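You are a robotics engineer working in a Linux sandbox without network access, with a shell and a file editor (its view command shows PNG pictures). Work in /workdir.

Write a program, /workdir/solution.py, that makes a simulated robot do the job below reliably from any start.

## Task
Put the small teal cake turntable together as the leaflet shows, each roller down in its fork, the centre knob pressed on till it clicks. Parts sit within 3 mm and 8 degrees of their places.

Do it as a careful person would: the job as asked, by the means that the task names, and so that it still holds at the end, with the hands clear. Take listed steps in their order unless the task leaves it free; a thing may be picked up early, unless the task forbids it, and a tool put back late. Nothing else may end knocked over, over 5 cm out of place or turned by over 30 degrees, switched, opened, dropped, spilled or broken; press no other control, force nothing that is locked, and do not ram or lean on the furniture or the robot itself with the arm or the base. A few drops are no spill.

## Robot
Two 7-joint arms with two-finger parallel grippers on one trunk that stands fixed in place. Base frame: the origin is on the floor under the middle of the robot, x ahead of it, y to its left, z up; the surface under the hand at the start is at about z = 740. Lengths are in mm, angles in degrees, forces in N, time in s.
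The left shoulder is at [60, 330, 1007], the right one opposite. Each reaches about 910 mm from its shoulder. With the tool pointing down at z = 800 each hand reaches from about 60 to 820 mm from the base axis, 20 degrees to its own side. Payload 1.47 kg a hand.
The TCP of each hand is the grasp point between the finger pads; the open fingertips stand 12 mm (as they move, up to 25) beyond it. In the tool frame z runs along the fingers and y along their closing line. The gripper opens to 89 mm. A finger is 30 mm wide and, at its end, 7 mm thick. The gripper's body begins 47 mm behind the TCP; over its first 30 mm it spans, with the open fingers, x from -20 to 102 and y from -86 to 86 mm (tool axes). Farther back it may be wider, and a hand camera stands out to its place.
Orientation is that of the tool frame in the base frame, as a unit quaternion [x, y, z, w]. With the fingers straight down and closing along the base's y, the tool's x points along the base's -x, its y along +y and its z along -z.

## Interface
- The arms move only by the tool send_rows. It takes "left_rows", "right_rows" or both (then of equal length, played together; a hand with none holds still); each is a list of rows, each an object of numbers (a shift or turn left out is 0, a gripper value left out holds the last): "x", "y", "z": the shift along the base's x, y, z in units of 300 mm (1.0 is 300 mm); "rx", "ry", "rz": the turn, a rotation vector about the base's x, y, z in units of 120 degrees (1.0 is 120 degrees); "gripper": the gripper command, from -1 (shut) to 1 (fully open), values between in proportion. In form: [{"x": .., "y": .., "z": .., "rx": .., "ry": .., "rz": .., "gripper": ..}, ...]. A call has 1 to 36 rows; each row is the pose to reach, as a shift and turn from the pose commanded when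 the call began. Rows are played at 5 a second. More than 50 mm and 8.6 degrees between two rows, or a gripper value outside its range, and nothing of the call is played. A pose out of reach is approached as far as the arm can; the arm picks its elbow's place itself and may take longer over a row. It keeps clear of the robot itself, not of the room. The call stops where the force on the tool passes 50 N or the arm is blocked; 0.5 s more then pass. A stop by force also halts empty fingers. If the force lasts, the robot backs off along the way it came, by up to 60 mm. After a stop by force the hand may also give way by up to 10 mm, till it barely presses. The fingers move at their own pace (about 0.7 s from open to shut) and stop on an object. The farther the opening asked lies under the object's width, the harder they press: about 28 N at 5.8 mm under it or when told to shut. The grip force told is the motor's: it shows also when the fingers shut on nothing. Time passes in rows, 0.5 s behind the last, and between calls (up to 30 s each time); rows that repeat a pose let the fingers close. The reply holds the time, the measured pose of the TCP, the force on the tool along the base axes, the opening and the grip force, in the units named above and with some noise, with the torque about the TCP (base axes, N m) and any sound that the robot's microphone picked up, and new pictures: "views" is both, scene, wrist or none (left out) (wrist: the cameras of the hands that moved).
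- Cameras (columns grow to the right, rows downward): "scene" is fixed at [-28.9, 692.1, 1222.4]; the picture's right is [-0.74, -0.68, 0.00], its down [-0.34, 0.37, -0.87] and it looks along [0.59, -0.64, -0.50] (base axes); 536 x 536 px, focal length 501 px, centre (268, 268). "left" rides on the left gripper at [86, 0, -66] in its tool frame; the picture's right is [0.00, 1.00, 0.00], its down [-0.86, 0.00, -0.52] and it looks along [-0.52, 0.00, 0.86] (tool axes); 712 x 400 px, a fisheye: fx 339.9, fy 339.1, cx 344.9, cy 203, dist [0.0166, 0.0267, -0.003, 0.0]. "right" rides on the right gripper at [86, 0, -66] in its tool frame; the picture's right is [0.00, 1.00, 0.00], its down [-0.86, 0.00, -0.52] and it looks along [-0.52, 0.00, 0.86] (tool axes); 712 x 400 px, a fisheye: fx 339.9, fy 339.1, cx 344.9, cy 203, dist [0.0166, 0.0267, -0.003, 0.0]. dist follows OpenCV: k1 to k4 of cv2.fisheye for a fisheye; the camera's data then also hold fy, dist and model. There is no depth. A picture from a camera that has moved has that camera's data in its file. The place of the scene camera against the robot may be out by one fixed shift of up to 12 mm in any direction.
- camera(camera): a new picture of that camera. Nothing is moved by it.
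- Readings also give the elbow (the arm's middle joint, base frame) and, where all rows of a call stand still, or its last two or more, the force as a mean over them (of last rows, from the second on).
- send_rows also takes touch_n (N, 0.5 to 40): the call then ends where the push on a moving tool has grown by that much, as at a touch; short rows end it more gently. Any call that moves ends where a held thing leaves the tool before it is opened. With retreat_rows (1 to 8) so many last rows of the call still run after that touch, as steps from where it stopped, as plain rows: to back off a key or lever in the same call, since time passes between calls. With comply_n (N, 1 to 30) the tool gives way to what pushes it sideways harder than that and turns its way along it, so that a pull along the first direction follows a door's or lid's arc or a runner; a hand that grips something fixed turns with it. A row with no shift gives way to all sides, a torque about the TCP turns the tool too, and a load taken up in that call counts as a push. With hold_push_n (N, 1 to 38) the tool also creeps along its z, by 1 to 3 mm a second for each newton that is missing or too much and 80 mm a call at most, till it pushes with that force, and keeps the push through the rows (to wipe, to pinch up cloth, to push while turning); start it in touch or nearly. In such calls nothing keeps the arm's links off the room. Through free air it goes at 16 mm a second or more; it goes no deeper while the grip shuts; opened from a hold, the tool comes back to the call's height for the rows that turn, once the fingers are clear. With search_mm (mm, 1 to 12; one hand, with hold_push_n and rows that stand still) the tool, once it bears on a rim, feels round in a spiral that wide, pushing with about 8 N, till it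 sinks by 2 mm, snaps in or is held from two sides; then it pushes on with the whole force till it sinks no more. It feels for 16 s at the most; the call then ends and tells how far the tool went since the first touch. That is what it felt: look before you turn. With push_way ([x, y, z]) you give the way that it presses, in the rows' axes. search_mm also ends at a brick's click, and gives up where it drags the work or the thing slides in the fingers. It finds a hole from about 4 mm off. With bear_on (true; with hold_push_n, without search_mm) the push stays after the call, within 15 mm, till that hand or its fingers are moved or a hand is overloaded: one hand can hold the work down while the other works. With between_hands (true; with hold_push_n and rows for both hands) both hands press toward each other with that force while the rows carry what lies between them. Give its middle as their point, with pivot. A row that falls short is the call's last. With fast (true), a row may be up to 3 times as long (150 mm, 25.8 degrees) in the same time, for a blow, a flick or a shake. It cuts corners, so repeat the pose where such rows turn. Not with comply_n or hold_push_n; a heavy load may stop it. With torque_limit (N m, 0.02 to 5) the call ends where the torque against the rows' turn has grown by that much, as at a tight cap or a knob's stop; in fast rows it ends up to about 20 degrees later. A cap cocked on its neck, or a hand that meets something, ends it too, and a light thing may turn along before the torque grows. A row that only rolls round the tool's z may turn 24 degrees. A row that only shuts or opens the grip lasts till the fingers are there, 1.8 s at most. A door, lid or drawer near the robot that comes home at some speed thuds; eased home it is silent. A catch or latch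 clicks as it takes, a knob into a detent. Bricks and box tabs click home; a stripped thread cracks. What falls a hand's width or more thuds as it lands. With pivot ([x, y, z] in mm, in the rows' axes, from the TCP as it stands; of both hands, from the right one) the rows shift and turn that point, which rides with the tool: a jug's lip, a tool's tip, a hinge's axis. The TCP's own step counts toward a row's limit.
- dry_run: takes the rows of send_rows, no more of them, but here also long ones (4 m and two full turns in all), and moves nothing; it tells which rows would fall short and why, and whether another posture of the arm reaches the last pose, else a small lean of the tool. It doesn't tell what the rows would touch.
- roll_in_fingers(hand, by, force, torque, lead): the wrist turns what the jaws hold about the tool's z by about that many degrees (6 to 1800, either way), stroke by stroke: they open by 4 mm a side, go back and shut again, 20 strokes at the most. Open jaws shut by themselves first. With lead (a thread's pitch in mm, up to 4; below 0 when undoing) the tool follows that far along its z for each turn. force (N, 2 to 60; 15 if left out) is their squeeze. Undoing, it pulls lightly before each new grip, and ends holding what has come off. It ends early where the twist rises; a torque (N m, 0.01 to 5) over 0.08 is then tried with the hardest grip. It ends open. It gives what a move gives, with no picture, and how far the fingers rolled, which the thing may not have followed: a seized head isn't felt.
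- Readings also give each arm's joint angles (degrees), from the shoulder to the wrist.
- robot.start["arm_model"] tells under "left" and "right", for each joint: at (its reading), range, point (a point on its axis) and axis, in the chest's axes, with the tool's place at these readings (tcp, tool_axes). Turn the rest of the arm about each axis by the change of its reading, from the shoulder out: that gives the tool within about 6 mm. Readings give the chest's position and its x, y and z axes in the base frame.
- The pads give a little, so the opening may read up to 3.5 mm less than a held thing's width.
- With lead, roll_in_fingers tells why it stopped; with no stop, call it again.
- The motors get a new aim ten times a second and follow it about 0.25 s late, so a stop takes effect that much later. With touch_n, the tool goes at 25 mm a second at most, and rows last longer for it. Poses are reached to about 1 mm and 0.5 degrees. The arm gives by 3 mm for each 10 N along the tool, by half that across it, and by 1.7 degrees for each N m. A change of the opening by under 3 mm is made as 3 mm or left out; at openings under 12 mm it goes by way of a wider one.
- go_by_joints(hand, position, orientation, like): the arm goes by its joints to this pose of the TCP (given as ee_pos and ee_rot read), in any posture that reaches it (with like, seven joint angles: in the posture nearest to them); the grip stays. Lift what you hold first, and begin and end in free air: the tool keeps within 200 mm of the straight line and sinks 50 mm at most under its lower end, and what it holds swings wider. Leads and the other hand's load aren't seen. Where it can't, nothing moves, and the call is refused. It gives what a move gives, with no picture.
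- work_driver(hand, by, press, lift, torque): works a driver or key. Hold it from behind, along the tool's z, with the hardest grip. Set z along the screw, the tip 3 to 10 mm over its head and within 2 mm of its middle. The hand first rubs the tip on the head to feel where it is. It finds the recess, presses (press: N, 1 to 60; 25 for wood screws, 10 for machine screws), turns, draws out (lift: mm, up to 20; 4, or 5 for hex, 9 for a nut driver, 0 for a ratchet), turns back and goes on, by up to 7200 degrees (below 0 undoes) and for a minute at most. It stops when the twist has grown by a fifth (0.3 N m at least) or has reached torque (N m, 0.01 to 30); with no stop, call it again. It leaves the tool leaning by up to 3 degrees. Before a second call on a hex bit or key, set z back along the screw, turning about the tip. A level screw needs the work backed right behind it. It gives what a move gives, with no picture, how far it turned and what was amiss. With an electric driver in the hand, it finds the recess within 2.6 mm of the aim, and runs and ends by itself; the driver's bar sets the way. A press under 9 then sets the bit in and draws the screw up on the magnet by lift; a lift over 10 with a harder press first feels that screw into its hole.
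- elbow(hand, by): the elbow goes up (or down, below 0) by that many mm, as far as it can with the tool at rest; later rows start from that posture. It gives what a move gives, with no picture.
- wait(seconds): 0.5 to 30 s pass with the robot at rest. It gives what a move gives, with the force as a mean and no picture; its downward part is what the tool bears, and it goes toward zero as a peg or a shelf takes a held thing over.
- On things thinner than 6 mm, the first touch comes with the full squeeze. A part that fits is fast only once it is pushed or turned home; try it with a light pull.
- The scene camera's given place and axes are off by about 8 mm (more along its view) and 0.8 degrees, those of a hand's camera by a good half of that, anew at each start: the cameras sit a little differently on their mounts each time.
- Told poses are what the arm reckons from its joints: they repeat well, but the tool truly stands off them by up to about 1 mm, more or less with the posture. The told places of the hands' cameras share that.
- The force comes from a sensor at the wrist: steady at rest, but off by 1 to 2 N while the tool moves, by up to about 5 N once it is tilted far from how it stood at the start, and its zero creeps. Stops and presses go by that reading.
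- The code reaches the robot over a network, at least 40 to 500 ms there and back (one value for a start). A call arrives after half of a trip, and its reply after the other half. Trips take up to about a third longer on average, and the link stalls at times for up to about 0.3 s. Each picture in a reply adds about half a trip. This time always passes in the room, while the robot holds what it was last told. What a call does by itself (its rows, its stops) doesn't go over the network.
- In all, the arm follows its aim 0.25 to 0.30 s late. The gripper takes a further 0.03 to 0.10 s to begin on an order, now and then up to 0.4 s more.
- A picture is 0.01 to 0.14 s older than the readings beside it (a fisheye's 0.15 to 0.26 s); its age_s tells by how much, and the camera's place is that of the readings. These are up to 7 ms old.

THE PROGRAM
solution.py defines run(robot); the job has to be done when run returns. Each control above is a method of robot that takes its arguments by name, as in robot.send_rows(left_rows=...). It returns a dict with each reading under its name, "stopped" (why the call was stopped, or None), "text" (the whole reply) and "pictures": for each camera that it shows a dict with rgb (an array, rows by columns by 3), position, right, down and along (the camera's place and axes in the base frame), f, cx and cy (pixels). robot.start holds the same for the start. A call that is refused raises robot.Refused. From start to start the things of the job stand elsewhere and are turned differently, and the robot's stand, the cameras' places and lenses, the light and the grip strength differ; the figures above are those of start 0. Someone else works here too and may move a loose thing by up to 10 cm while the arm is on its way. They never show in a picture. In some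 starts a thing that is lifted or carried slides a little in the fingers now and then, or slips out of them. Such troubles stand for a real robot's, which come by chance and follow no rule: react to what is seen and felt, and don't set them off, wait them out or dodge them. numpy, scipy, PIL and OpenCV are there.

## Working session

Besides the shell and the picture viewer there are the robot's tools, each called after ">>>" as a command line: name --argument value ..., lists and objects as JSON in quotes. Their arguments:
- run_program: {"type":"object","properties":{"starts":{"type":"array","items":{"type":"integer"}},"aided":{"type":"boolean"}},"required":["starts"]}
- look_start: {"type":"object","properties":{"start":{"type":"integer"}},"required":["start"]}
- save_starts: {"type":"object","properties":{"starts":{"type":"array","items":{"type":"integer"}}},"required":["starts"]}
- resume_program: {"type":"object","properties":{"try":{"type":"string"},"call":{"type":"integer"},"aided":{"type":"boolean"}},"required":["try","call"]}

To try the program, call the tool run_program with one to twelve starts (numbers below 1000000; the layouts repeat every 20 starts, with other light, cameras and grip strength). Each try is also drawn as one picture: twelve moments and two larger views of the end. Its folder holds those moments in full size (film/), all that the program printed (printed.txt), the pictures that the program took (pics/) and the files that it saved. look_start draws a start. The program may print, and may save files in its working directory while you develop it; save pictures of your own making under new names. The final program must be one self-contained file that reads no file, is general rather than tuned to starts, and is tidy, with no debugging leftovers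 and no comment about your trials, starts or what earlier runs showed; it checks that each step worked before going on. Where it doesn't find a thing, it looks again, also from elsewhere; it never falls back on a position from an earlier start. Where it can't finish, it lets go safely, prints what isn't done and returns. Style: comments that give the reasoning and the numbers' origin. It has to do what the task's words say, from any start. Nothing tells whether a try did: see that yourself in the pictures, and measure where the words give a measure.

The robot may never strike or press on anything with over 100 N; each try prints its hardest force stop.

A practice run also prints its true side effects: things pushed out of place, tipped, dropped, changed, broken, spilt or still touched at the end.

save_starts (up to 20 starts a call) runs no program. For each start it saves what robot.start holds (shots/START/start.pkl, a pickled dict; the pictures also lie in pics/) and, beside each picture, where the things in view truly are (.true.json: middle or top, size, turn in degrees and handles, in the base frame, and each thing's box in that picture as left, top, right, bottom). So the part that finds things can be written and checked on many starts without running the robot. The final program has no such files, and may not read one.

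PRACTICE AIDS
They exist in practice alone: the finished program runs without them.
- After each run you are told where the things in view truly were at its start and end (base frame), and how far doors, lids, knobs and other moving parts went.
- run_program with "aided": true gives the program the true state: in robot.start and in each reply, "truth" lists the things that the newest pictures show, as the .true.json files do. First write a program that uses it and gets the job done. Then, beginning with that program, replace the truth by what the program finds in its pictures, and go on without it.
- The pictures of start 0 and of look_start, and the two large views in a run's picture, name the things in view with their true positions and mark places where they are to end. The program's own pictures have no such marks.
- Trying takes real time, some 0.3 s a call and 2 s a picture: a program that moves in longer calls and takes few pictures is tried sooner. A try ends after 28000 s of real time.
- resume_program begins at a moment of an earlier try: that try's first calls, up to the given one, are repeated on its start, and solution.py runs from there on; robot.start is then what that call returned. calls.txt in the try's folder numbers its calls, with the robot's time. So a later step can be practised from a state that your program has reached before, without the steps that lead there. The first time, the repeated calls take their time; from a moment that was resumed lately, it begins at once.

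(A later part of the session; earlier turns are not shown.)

View /workdir/dev/a.png

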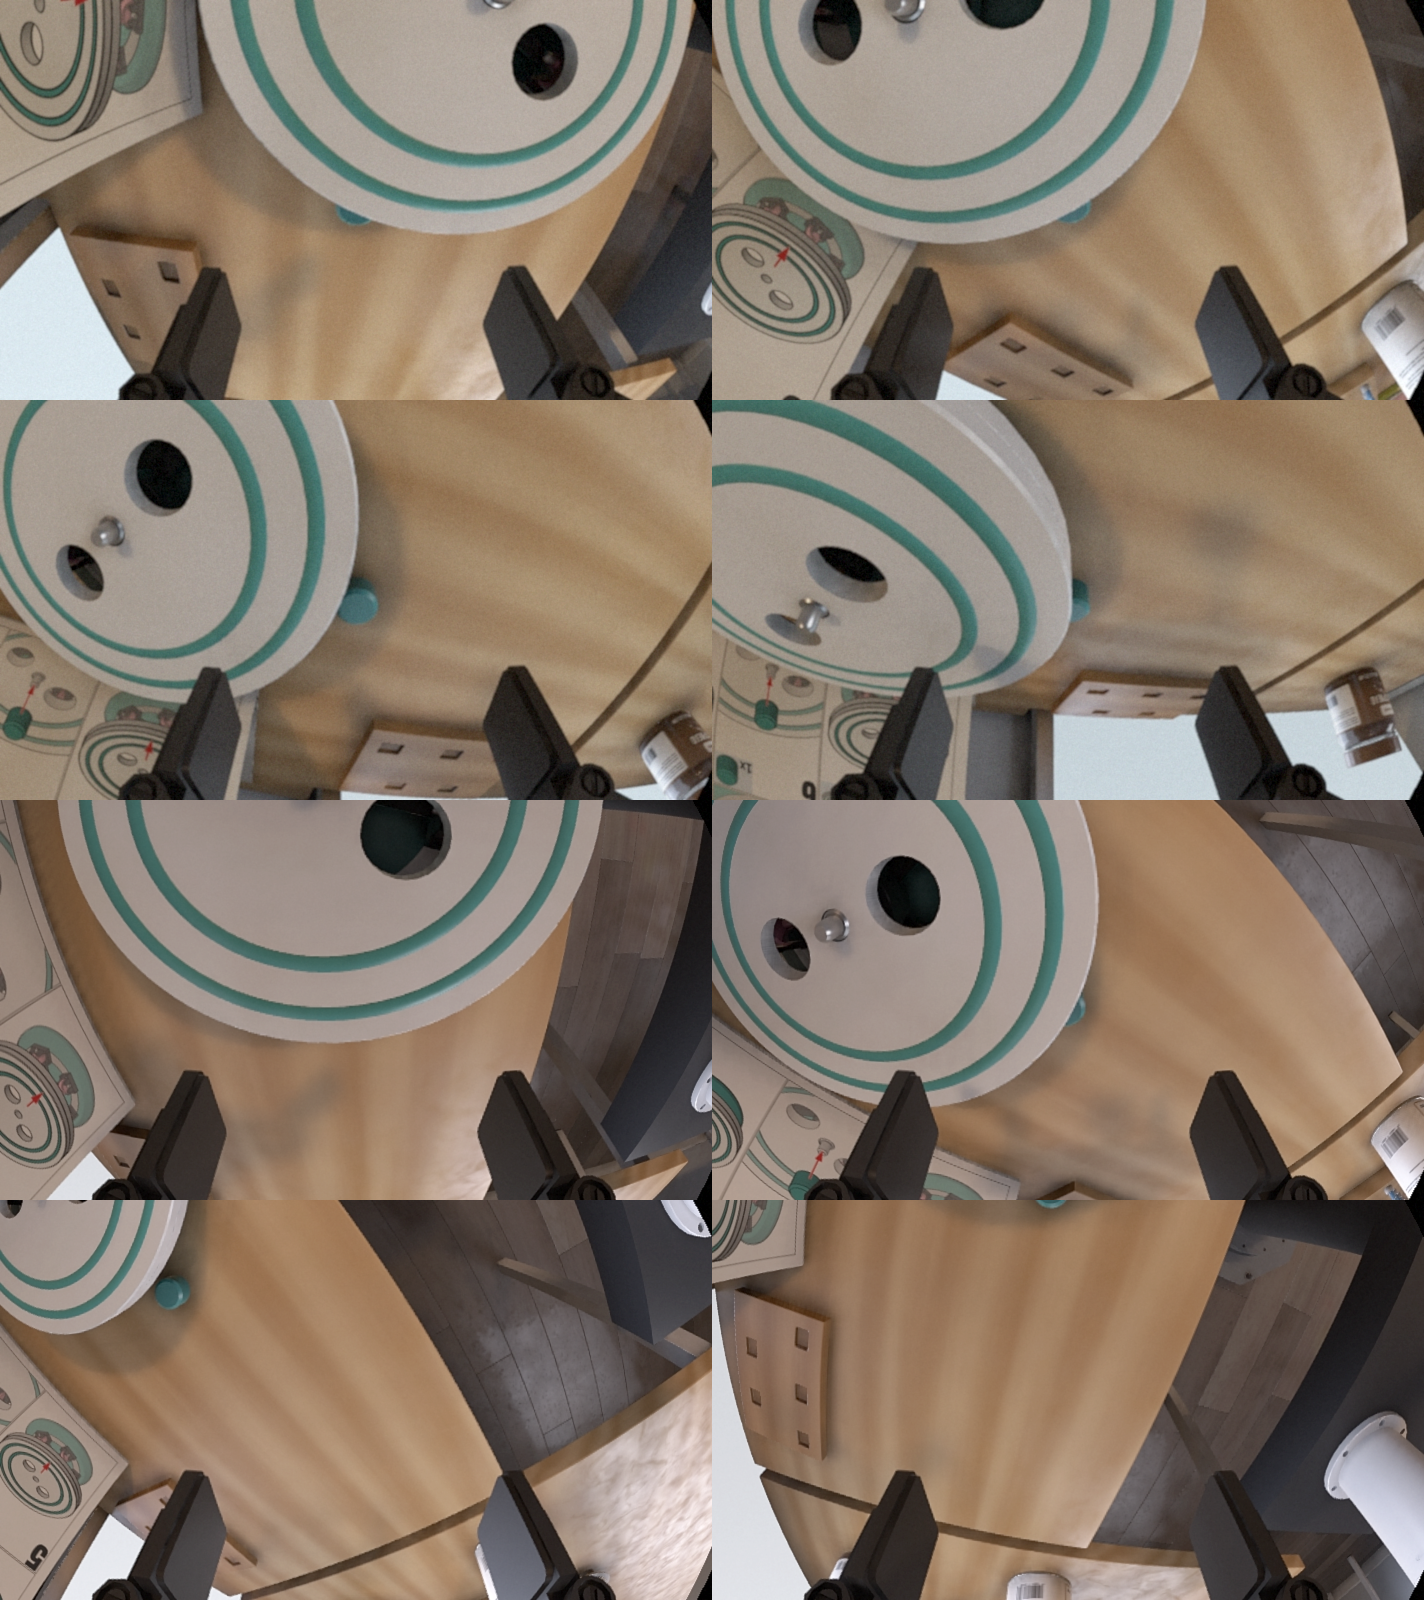

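```bash
cd /workdir; wc -l dev/p*.py; cat dev/build.sh
```

```text
[29 Dec 23:30] leaflet leans 20 deg (slope .364, not .505; sheet from z=8) -> cause of the leaflet touches; fixed
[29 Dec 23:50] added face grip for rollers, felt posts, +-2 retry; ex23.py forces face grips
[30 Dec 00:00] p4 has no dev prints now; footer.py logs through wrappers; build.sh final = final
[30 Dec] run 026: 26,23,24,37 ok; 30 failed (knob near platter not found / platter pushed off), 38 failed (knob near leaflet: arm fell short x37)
   132 dev/p1_head.py
   487 dev/p2_v021.py
   551 dev/p2_vision.py
   133 dev/p3_hand.py
   134 dev/p3_v021.py
   582 dev/p4_job.py
   529 dev/p4_v021.py
  2548 total
#!/bin/bash
cd /workdir/dev
if [ "$1" = final ]; then cat p1_head.py p2_vision.py p3_hand.py p4_job.py > ../solution.py; else cat p1_head.py p2_vision.py p3_hand.py p4_job.py footer.py $1 > ../solution.py; fi
python3 -m py_compile ../solution.py && wc -l ../solution.py; rm -rf ../__pycache__
```

```bash
cd /workdir; cat dev/p1_head.py dev/p3_hand.py
```

```text
"""Assemble the small cake turntable in the order of its leaflet.

1 foot (stays where it stands), 2 bush onto the spindle, 3 roller cage over the bush,
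4 five rollers into the forks, 5 platter onto the spindle, 6 knob pressed on till it clicks.

The fits leave 1.5 to 2.5 mm of lead-in, less than the error of the hand camera's given
mount, so that camera is first calibrated on the foot's track. Every part is then located by
fitting its outline to the pictures: before it is gripped, in the fingers, and once in place.
The work goes in rounds. Each begins with a look at the turntable and does what is missing
there, so a part that was moved, has slipped or did not go home is simply taken up again.

Lengths are in mm, angles in degrees, forces in N.
"""
import contextlib
import itertools
import math
import re

import cv2
import numpy as np
from scipy import ndimage
from scipy.optimize import least_squares
from scipy.spatial.transform import Rotation

# The sizes of the parts, here and in their shapes below, were measured in calibrated pictures.
TABLE_Z = 740.0          # from the task; the calibration refines it
TRACK_H = 20.3           # the foot's grey track above the table
SPINDLE_H = 41.7         # the spindle's tip above the track
FORK_R = 52.0            # a roller's centre from the spindle
HOLE_AT = 31.0           # the platter's two finger holes from its middle
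POCKET_H = 8.0           # a roller in the holder above one on the table
LEAFLET_LEAN = 20.0      # the leaflet leans back by this much
STAND_H = 8.0            # its lower edge above the table

X, Y, Z = np.eye(3)


class Unfinished(Exception):
    """The job can't go on."""


class Mishap(Exception):
    """This go at a step failed; the step may be tried again."""


def turn(axes, degrees):
    return Rotation.from_euler(axes, degrees, degrees=True).as_matrix()


def wrap(angle, period=360.0):
    return (angle + period / 2) % period - period / 2


def bearing(vector):
    return math.degrees(math.atan2(vector[1], vector[0]))


def apart(a, b):
    """Distance between two places, seen from above."""
    return np.hypot(a[0] - b[0], a[1] - b[1])


def nearest_first(places, to):
    return sorted(places, key=lambda place: apart(place, to))


def angle_between(a, b):
    """Of two unit vectors."""
    return math.degrees(math.acos(np.clip(a @ b, -1, 1)))


def box(xs, ys, zs):
    return np.array(list(itertools.product(xs, ys, zs)), float)


def circle(radius, z=0.0, count=48):
    angles = np.arange(count) * 2 * np.pi / count
    return np.column_stack([radius * np.cos(angles), radius * np.sin(angles), np.full(count, z)])


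def tip_reach(opening):
    """How far the fingertips stand beyond the TCP: they swing on 55 mm links, 12 mm when open."""
    return math.sqrt(55.0 ** 2 - (opening / 2 - 8.9) ** 2) - 30.0


def tool_axes(yaw, lean=0.0):
    """Fingers down, the camera looking towards yaw. A lean above 0 takes the wrist to its side."""
    return turn('ZY', (yaw, 180 - lean))


class Pose:
    """A place with three axes. A part's z is the axis of its bore or axle."""

    def __init__(self, place, axes=np.eye(3)):
        self.place, self.axes = np.array(place, float), axes
        self.axis = axes[:, 2]

    def __call__(self, points):
        return points @ self.axes.T + self.place

    def __matmul__(self, inner):
        return Pose(self(inner.place), self.axes @ inner.axes)

    def __add__(self, shift):
        return Pose(self.place + shift, self.axes)

    def inverse(self):
        return Pose(-self.place @ self.axes, self.axes.T)

    def turned(self, own_axis, degrees):
        return Pose(self.place, self.axes @ turn(own_axis, degrees))

    def at_height(self, z):
        return Pose((*self.place[:2], z), self.axes)

    @property
    def tilt(self):
        return angle_between(self.axis, Z)

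    @property
    def yaw(self):
        return bearing(self.axes[:, 1]) - 90


def grip_pose(lean, offset, roll, depth, width):
    """The tool's pose for a grip on a part at the origin, offset from the fingers' middle.

    The lowest corner of the open fingertips (30 by 7 mm) comes to lie depth under the origin.
    """
    axes = turn('x', roll) @ tool_axes(0, lean)
    corner = (box((-15, 15), (-width / 2 - 11, width / 2 + 11), (tip_reach(width),)) @ axes[2]).min()
    return Pose(-axes @ (offset, 0, (corner + depth - offset * axes[2, 0]) / axes[2, 2]), axes)


# -------------------------------------------------------------------------------------- hands

OPEN = 89.0
GIVE = 0.42             # mm that the arm yields for each newton along the tool, as measured
FIRMEST = 38.0          # the most that hold_push_n takes
SHOULDER = np.array([60.0, 330.0, 1007.0])      # the left one, whose arm does the work
STRETCH = 22            # rows to a call: at 8 degrees each they stay under half a turn
CAMERA_AT, CAMERA_LOOKS = np.array([86.0, 0.0, -66.0]), np.array([-0.517, 0.0, 0.856])


def wrist_yaw(tool):
    """Between -90 and 270, the span that the last joint covers without unwinding."""
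    return wrap(tool.yaw - 90) + 90


def between(start, goal, step):
    """Poses of the tool on the straight way, at most step mm and 8 degrees apart."""
    yaw, last_yaw = wrist_yaw(start), wrist_yaw(goal)
    leaning, last_leaning = turn('z', -yaw) @ start.axes, turn('z', -last_yaw) @ goal.axes
    swing = Rotation.from_matrix(last_leaning @ leaning.T).as_rotvec(degrees=True)
    shift = goal.place - start.place
    count = math.ceil(max(np.linalg.norm(shift) / step, math.hypot(last_yaw - yaw, *swing) / 8, 1))
    return [Pose(start.place + done * shift, turn('z', yaw + done * (last_yaw - yaw))
                 @ Rotation.from_rotvec(done * swing, degrees=True).as_matrix() @ leaning)
            for done in np.arange(1, count + 1) / count]


def hand_outline(opening):
    """Points on the outside of the gripper, in the tool frame."""
    inner, tip = opening / 2, tip_reach(opening)
    half = np.vstack([
        box((-15, -5, 5, 15), (inner, inner + 7), (tip,)),          # fingertip
        box((-15, 0, 15), (inner + 11,), (tip - 9, tip - 40)),      # finger
        box((-7, 7), (53 + 0.37 * opening,), (-48,)),               # knuckle
        box((-20, 28), (0, 26, 52), (-47,)),                        # body
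        box((-37, 37), (0, 42), (-150, -200)),                      # flange
        box((-50, 50), (0, 50), (-250,)),                           # wrist
        box((-55,), (15,), (-85, -118)),                            # the box on its back
        box((75, 107), (15,), (-66, -97))])                         # camera
    return np.vstack([half, half * (1, -1, 1)])


class Hand:
    """One arm with its gripper and camera."""

    def __init__(self, robot, side):
        self.robot, self.side = robot, side
        self.mount = np.zeros(6)
        self.heard_snap = False
        self.take(robot.start)
        self.aim = self.pose        # the pose that the rows of the next call start from

    def take(self, reply):
        self.reply = reply
        self.pose = Pose(reply[self.side + '_ee_pos'],
                         Rotation.from_quat(reply[self.side + '_ee_rot']).as_matrix())
        self.opening = reply[self.side + '_grip_width']
        self.force = np.array(reply[self.side + '_contact_force'], float)
        self.joints = reply[self.side + '_joint angles']
        self.heard_snap |= bool(re.search(r'heard:.*(snap|click)', reply['text']))

    def call(self, control, **arguments):
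        """Gives why the call was stopped, or None."""
        try:
            self.take(control(**arguments))
        except self.robot.Refused as refusal:
            raise Mishap(f'a call was refused: {refusal}')
        return self.reply['stopped']

    def send(self, rows, **options):
        return self.call(self.robot.send_rows, **{self.side + '_rows': rows}, **options)

    def row(self, pose):
        swing = Rotation.from_matrix(pose.axes @ self.aim.axes.T).as_rotvec(degrees=True)
        return dict(zip(('x', 'y', 'z', 'rx', 'ry', 'rz'),
                        map(float, [*(pose.place - self.aim.place) / 300, *swing / 120])))

    def go(self, *goals, step=40.0, **options):
        """Go through the poses, step mm a row at the most. Gives why it was stopped, or None."""
        way = [self.aim]
        for goal in goals:
            way += between(way[-1], goal, step)
        for first in range(1, len(way), STRETCH):
            stretch = way[first:first + STRETCH]
            stopped = self.send([self.row(pose) for pose in stretch], **options)
            miss = self.pose.place - stretch[-1].place
            both = Rotation.from_matrix([stretch[-1].axes, self.pose.axes])
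            if stopped or np.linalg.norm(miss) > 6 or (both[0] * both[1].inv()).magnitude() > 0.045:
                self.aim = self.pose
                return stopped or 'the arm fell short'
            # A call ends some 0.4 mm off, anew each time, so only part of a miss is worth chasing.
            self.aim = Pose(stretch[-1].place + 0.4 * miss, both.mean([0.6, 0.4]).as_matrix())
        return None

    def move(self, *goals, **options):
        """A move that has to arrive."""
        stopped = self.go(*goals, **options)
        if stopped:
            raise Mishap(stopped)

    def unwind(self, goal, joints):
        self.call(self.robot.go_by_joints, hand=self.side, position=goal.place.tolist(),
                  orientation=Rotation.from_matrix(goal.axes).as_quat().tolist(), like=joints)
        self.aim = self.pose

    def grip(self, opening):
        self.send([{'gripper': opening / 44.5 - 1}])

    def wait(self, seconds):
        self.call(self.robot.wait, seconds=seconds)

    def look(self):
        """A picture is up to 0.26 s older than its camera's place, so the arm rests first."""
        self.wait(0.5)
        return View(self.robot.camera(camera=self.side)['pictures'][self.side], self)

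    def press(self, force):
        """Push down for 2.4 s, then take the load off."""
        rest = self.force[2]
        # Under load the arm yields away from its shoulder; a slant of 1 in 10 makes up for that.
        inward = (SHOULDER - self.pose.place) * (1, 1, 0)
        way = 0.1 * inward / np.linalg.norm(inward) - Z
        stopped = self.send([{}] * 12, hold_push_n=min(force, FIRMEST), push_way=way.tolist())
        if force > FIRMEST and not stopped:
            self.send([{'z': -GIVE * (force - FIRMEST) / 300}] * 4)
        # Fingers that opened under the arm's spring would shoot down past the part.
        for _ in range(4):
            self.aim = self.pose
            if self.force[2] - rest < 3:
                break
            self.go(self.pose + GIVE * (self.force[2] - rest) * Z, step=4)
```

```bash
cd /workdir; cat dev/p4_job.py | head -330
```

```text
# -------------------------------------------------------------------------------------- bench

FOREARM_END = np.array([0.0, 0.0, -247.0])      # the wrist's centre, in the tool frame
# The work's area, from the left end of the leaflet's lower edge: the table's front edge, the back
# wall, and to either side the line beyond which other things stand, with their height.
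FRONT, WALL = -270.0, 121.0
BEHIND_ROLLERS = 45.0   # the holder's rim and the gap behind the table: the wall is no nearer
LEFT, LEFT_H, RIGHT, RIGHT_H = 295.0, 130.0, -475.0, 65.0


class Bench:
    """What is known to stand on the table, and how much room that leaves the hand."""

    def __init__(self, foot, leaflet):
        self.table = foot.place[2] - TRACK_H
        self.leaflet = leaflet.at_height(self.table)
        self.poses = {THE_FOOT: [foot], **{part: [] for part in STEPS}}     # as last seen
        self.felt = []      # where the fingertips were stopped by something
        self.wall = WALL

    @property
    def foot(self):
        return self.poses[THE_FOOT][0]

    def seat(self, part):
        return Pose(self.foot.place + part.seat * Z)

    def note(self, part, pose):
        others = [known for known in self.poses[part] if apart(known.place, pose.place) > 18]
        self.poses[part] = [pose] + (others if part is A_ROLLER else [])
        if part is A_ROLLER and math.isclose(pose.place[2], self.table + POCKET_H + part.radius):
            self.wall = max(self.wall, self.leaflet.inverse()(pose.place)[0] + BEHIND_ROLLERS)

    def forget(self, part, place):
        self.poses[part] = [known for known in self.poses[part] if apart(known.place, place) > 18]

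    def posts(self, but=None):
        """The things as cylinders, without the one whose centre is at the place but."""
        posts = [post for part, poses in self.poses.items() for pose in poses
                 if but is None or np.linalg.norm(pose.place - but) > 6
                 for post in part.posts(pose) if but is None or apart(post[0], but) > 6]
        return posts + [(place, 4.0, place[2]) for place in self.felt]

    def possible(self, part, place):
        """Whether a part can be there: not in the leaflet's drawings, nor inside foot or platter."""
        x, y, z = self.leaflet.inverse()(place)
        inside = any(apart(place, pose.place) < large.radius and place[2] < pose.place[2]
                     for large in (THE_FOOT, THE_PLATTER) for pose in self.poses[large])
        return (0 < z < 85 and FRONT - 50 < x < (WALL if y > 0 else 0)
                and RIGHT - 70 < y < LEFT + 70 and not (inside and part.radius < 50))

    def room(self, points):
        """The least gap between the points and the tall things: leaflet, wall and the neighbours'."""
        x, y, z = self.leaflet.inverse()(points).T
        before = -(turn('y', LEAFLET_LEAN)[:, 0] @ (x, y, z - STAND_H))
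        return min(np.maximum(before, y).min(), self.wall - x.max(),
                   np.maximum(LEFT - y, z - LEFT_H).min(), np.maximum(y - RIGHT, z - RIGHT_H).min())

    def clearance(self, points, posts):
        """The same for all things. Heights are surer than places, so a gap above counts fourfold."""
        gaps = [np.maximum(apart(points.T, place) - radius, 4 * (points[:, 2] - top)).min()
                for place, radius, top in posts]
        return min(self.room(points), 4 * (points[:, 2].min() - self.table), *gaps)

    def lift_over(self, points, floor):
        """How much higher the points have to be, to pass floor above the table and 10 above things."""
        lifts = [top + 10 - points[apart(points.T, place) < radius + 20, 2].min(initial=np.inf)
                 for place, radius, top in self.posts()]
        return max(0.0, self.table + floor - points[:, 2].min(), *lifts)

    def rested(self, part, pose):
        """The pose made exact where the part stands level on the table or in the holder."""
        tilt = 90 * round(pose.tilt / 90)
        swing = np.cross(Z, pose.axis)
        swing *= (tilt - pose.tilt) / max(np.linalg.norm(swing), 1e-9)
        level = Pose(pose.place, Rotation.from_rotvec(swing, degrees=True).as_matrix() @ pose.axes)
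        z = self.table + part.depth(level)
        if part is A_ROLLER and pose.place[2] > z + POCKET_H / 2:
            z += POCKET_H
        # Two views tell a small part's height to about 4 mm only; a large one may lean by a little.
        slack = 10 if part.radius < 50 else 2.5
        rests = abs(pose.tilt - tilt) < slack and abs(pose.place[2] - z) < 4.5
        return level.at_height(z) if rests else pose

    def free_spot(self, part, near):
        """The place on the open table, close to near, with most room for a part and the hand."""
        margin = max(part.radius, 50)
        spots = self.leaflet(box(np.arange(FRONT + margin + 10, -50 - margin, 15),
                                 np.arange(RIGHT + margin + 50, LEFT - margin - 10, 15), (0,)))
        gaps = np.min([apart(spots.T, place) - radius for place, radius, _ in self.posts()], axis=0)
        return spots[np.argmax(np.minimum(gaps - part.radius, 70) - apart(spots.T, near) / 15)]


# ---------------------------------------------------------------------------------------- job

STEPS = (THE_BUSH, THE_CAGE, A_ROLLER, THE_PLATTER, THE_KNOB)
PARKED = Pose((330, -430, 1060), tool_axes(-30))        # the right hand, clear of the left arm
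HOME = Pose((420, 400, 970), tool_axes(15, -10))        # the left hand, high above the table
HOME_JOINTS = [43, -18, -50, 126, -13, 76, -165]        # elbow out and up, the last joint unwound
LEANS = (-55, 25)       # beyond these the gripper's back or its camera comes down to the table
EMPTY_H = 80.0          # empty fingers travel this high, above the finished turntable's 68 mm
CARRY_H = 24.0          # a part is carried just above the loose ones, so it can't fall far
SEATED = 2.2            # a part this near to its seat is in place; the task allows 3
FIRM = (37.0, 45.0)     # push fits take up to about 35 N; the arm stops itself at 50
ROUNDS = 45             # eleven do the job where nothing goes wrong


def aimed(place, distance, yaw, lean):
    """The tool's pose that has a place in the middle of the camera's picture."""
    axes = tool_axes(yaw, lean)
    return Pose(place - axes @ (CAMERA_AT + distance * CAMERA_LOOKS), axes)


def upright_lean(part, held):
    """The tool's lean at which a held part stands as it has to."""
    if by_faces(held):
        return 0.0
    lean = 180 + math.degrees(math.atan2(held.axis[0], held.axis[2])) - part.tilt
    return wrap(lean, 180 if part.either_way else 360)


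def in_fork(roller, fork):
    """A roller has 1 mm of play in its fork; one that rests on the posts stands at least 8 higher."""
    return np.linalg.norm(roller.place - fork.place) < 4.5 and abs(roller.axis @ fork.axis) > 0.98


class Job:
    def __init__(self, robot):
        self.hand, self.idle_hand = Hand(robot, 'left'), Hand(robot, 'right')
        self.bench = None
        self.part = self.held = None    # the part in the fingers, and its pose in the tool frame
        self.due = THE_BUSH             # the first step not yet seen done
        self.felt_home = None           # the part that the fingers last felt to be home
        self.mishaps = 0                # since the last progress

    def left_to_fit(self):
        return STEPS[STEPS.index(self.due):]

    # ---- moving

    def strain(self, tool, outline, posts, margin=12):
        """How awkward a pose of the tool is. Up to 10 is easy, about 100 is out of the question."""
        wrist = tool(FOREARM_END) - SHOULDER
        # The last joint has its stop near swing 0, and the elbow has to make up for less. After
        # a mishap another side is favoured, so that the same thing isn't tried again.
        swing = wrist_yaw(tool) - bearing(wrist)
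        favoured = (60, 120, 20)[self.mishaps % 3]
        return (abs(swing - favoured) / 25 + max(0, 15 - swing, swing - 225) ** 2 / 40
                + max(0, np.linalg.norm(wrist) - 665, 270 - np.hypot(*wrist[:2])) ** 2 / 15
                + max(0, -75 - wrist_yaw(tool), wrist_yaw(tool) - 250) * 10
                + max(0, margin - self.bench.clearance(tool(outline), posts)) ** 2 / 2)

    def easiest(self, tools, opening, but):
        """The least strain among poses of the tool, and that pose. It is to touch the thing at but."""
        outline, posts = hand_outline(opening), self.bench.posts(but)
        strains = [self.strain(tool, outline, posts) for tool in tools]
        return min(strains), tools[np.argmin(strains)]

    def outline(self):
        """Points on the hand and on what it holds."""
        points = hand_outline(self.hand.opening)
        return np.vstack([points, self.held(self.part.outline())]) if self.part else points

    def rise(self):
        tool = self.hand.aim
        lift = self.bench.lift_over(tool(self.outline()), CARRY_H if self.part else EMPTY_H)
        if lift > 1:
            self.hand.move(tool + min(lift, 16) * Z, tool + lift * Z, step=16)

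    def travel(self, goal, opening=None):
        """Go to a pose: up, across above the things, round the leaflet's edge if need be, and down."""
        bench, hand = self.bench, self.hand
        # The knuckles spread with the fingers, so these close before the way and open after it.
        if opening is not None and opening < hand.opening - 3:
            hand.grip(opening)
        start, outline = hand.aim, self.outline()

        def drawn_back(tool):
            """110 mm before the leaflet, where the camera can swing all round."""
            x = bench.leaflet.inverse()(tool.place)[0]
            return tool + min(0, -110 - x) * bench.leaflet.axes[:, 0]

        def way_by(*corners):
            way = [start]
            for corner in (*corners, goal):
                way += between(way[-1], corner, 25)
            lifts = [bench.lift_over(tool(outline), CARRY_H if self.part else EMPTY_H) for tool in way]
            # The arm cuts corners, so each height holds from a row before to a row after.
            return [tool + lift * Z for tool, lift in zip(way, ndimage.maximum_filter1d(lifts, 3))]

        def cost(way):
            """The rows, and each 4 mm on which less than 30 mm are left, as the leaflet is thin."""
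            fine = [tool for pair in zip([start, *way], [*way, goal]) for tool in between(*pair, 4)]
            return len(way) + sum(max(0, 30 - bench.room(tool(outline))) ** 2 for tool in fine) / 20

        detours = ((), (start,), (goal,), (start, goal))
        way = min((way_by(*map(drawn_back, ends)) for ends in detours), key=cost)
        hand.move(*way, way[-1], goal, step=30)
        if opening is not None and opening > hand.opening + 3:
            hand.grip(opening)

    def unwind(self):
        """Work near the last joint's stop makes the elbow swing in; bring it back to its place."""
        if not -85 < self.hand.joints[2] < 20:
            self.travel(Pose((370, 300, HOME.place[2]), self.hand.pose.axes))
            with contextlib.suppress(Mishap):       # refused, the work goes on in the present posture
                self.hand.unwind(HOME, HOME_JOINTS)

    # ---- looking

    def survey(self):
        """Get the arms ready and take stock of the table; if that fails, from further back or ahead."""
        for x in (420, 360, 480, 420):
            try:
                self.idle_hand.move(PARKED)
                self.hand.unwind(HOME, HOME_JOINTS)
                self.hand.grip(OPEN)
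                return self.take_stock(x)
            except Mishap as mishap:
                print(f'Looking again: {mishap}')
                self.hand.go(self.hand.aim.at_height(HOME.place[2]))
        raise Unfinished('the foot and the leaflet were not found')

    def take_stock(self, x):
        """Find the foot, calibrate the camera on it, then find the leaflet and the loose parts."""
        hand, views, close = self.hand, [], []
        hand.mount = np.zeros(6)
        for y in (420, 300, 170, 40, -90):
            hand.move(Pose((x, y, HOME.place[2]), HOME.axes))
            views.append(hand.look())
        feet = THE_FOOT.sight(views, TABLE_Z, lambda place: abs(place[2] - TABLE_Z - TRACK_H) < 25)
        if not feet:
            raise Mishap('the foot is not in sight')
        foot = feet[0].at_height(TABLE_Z + TRACK_H)
        # Only views from several sides and slants tell the mount's shift from its turn.
        for side in ((190, 0, -5), (190, 70, -28), (190, 140, -25), (210, 140, 0), (190, 70, 12)):
            hand.move(aimed(foot.place, *side))
            close.append(hand.look())
        foot, _ = fit(views + close, FOOT, foot, 10, 0.3, windows=(16, 10, 5, 3), calibrate=True)
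        if any(THE_FOOT.fit([view], foot, 0.1, 0.1)[1] < SEEN for view in close):
            raise Mishap('the pictures of the foot do not agree')
        self.bench = Bench(foot, find_leaflet(views + close, foot))
        self.notice(views)

    def look_at(self, place, distance):
        """Pictures of a place from the two easiest sides that are far enough apart to tell heights."""
        outline, posts = hand_outline(OPEN), self.bench.posts()
        # Beside the leaflet, the hand has to stand to the left and see the place off its middle.
        sides = box(range(-45, 225, 10), (0, 12, 24), (0, 50))
        tools = [aimed(place + left * Y, distance, yaw, lean) for yaw, lean, left in sides]
        strains = [self.strain(tool, outline, posts, 22) for tool in tools] + sides @ (0, 0.15, 0.1)
        looks = np.array([place - tool(CAMERA_AT) for tool in tools])
        looks /= np.linalg.norm(looks, axis=1)[:, None]
        yaws = np.array([wrist_yaw(tool) for tool in tools])
        costs = strains + strains[:, None] + abs(yaws - yaws[:, None]) / 25
        costs[looks @ looks.T > math.cos(math.radians(23))] = np.inf
        views, pair = [], np.unravel_index(costs.argmin(), costs.shape)
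        for index in sorted(pair, key=lambda index: abs(yaws[index] - wrist_yaw(self.hand.aim))):
            self.travel(tools[index], OPEN)
            views.append(self.hand.look())
        return views

    def notice(self, views, wanted=None):
        """Note where the parts still to be fitted are. Gives the poses of the wanted one."""
        bench, found = self.bench, []
        # The large ones first, as they tell where a small one can't be.
        for part in sorted({*self.left_to_fit(), wanted} - {None}, key=lambda part: -part.radius):
            poses = part.sight(views, bench.table, lambda place: bench.possible(part, place))
            if part is not A_ROLLER:
                poses = poses[:1]
            elif self.due is A_ROLLER:
                poses = [pose for pose in poses if not any(in_fork(pose, fork) for fork in self.forks())]
            for pose in poses:
                bench.note(part, bench.rested(part, pose))
                if part is wanted:
                    found.append(bench.poses[part][0])
        return found

    def guesses(self, part):
        """Where a part may be: where it was last seen, then wherever a search of the table shows it."""
        bench = self.bench
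        known = nearest_first([pose.place for pose in bench.poses[part]], bench.foot.place)
        yield from known
        # A look covers some 200 mm: two rows before the leaflet, and one look beside it.
        spots = np.vstack([box((-220, -80), (-440, -270, -100, 70, 230), (0,)), (40, 130, 0)])
        for spot in nearest_first(bench.leaflet(spots), known[0] if known else bench.foot.place):
            for pose in self.notice(self.look_at(spot, 270), part):
                yield pose.place

    def find(self, part):
        """The pose of a part, from two close views."""
        for place in self.guesses(part):
            for _ in range(3):
                poses = self.notice(self.look_at(place, 175 + 0.6 * part.radius), part)
                if not poses:
                    break
                pose = min(poses, key=lambda pose: apart(pose.place, place))
                if apart(pose.place, place) < 25:
                    return self.which_end(pose) if part is THE_KNOB else pose
                if part is A_ROLLER:
                    self.bench.forget(part, place)
                place = pose.place
            if part is not THE_FOOT:
                self.bench.forget(part, place)
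        raise Mishap(f'the {part.name} is nowhere to be seen')

    def which_end(self, pose):
        """Look at one end of the knob, as it may have fallen on its side or its head."""
        tools = [aimed(pose.place, 180, bearing(pose.axis) + yaw, 12)
                 for yaw in (-30, 0, 30, 150, 180, 210)]
        self.travel(self.easiest(tools, OPEN, None)[1], OPEN)
        return THE_KNOB.with_bore_below(self.hand.look(), pose)

    def forks(self):
        cage, seat = self.bench.poses[THE_CAGE][0], self.bench.seat(THE_CAGE)
        return THE_CAGE.forks(cage.at_height(seat.place[2]))

    def on_spindle(self, part, views):
        """The pose of a part that is on its seat or has stuck on the way down to it; else None."""
        seat = self.bench.seat(part)
        starts = [seat + lift * Z for lift in np.arange(0, part.rim + 1, 4)]
        if part is THE_CAGE:
            starts = [start.turned('z', yaw) for start in starts for yaw in range(0, 72, 12)]
        if part is THE_PLATTER:
            starts = [part.starts(views, start)[0][0] for start in starts]
        start, _ = best_of(part.fit(views[:1], start, 0.3, 3, windows=(5,)) for start in starts)
        pose, share = part.fit(views, start, 0.5, 3, 0.3)
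        if share < 0.4 or apart(pose.place, seat.place) > 3 or pose.place[2] < seat.place[2] - 3:
```

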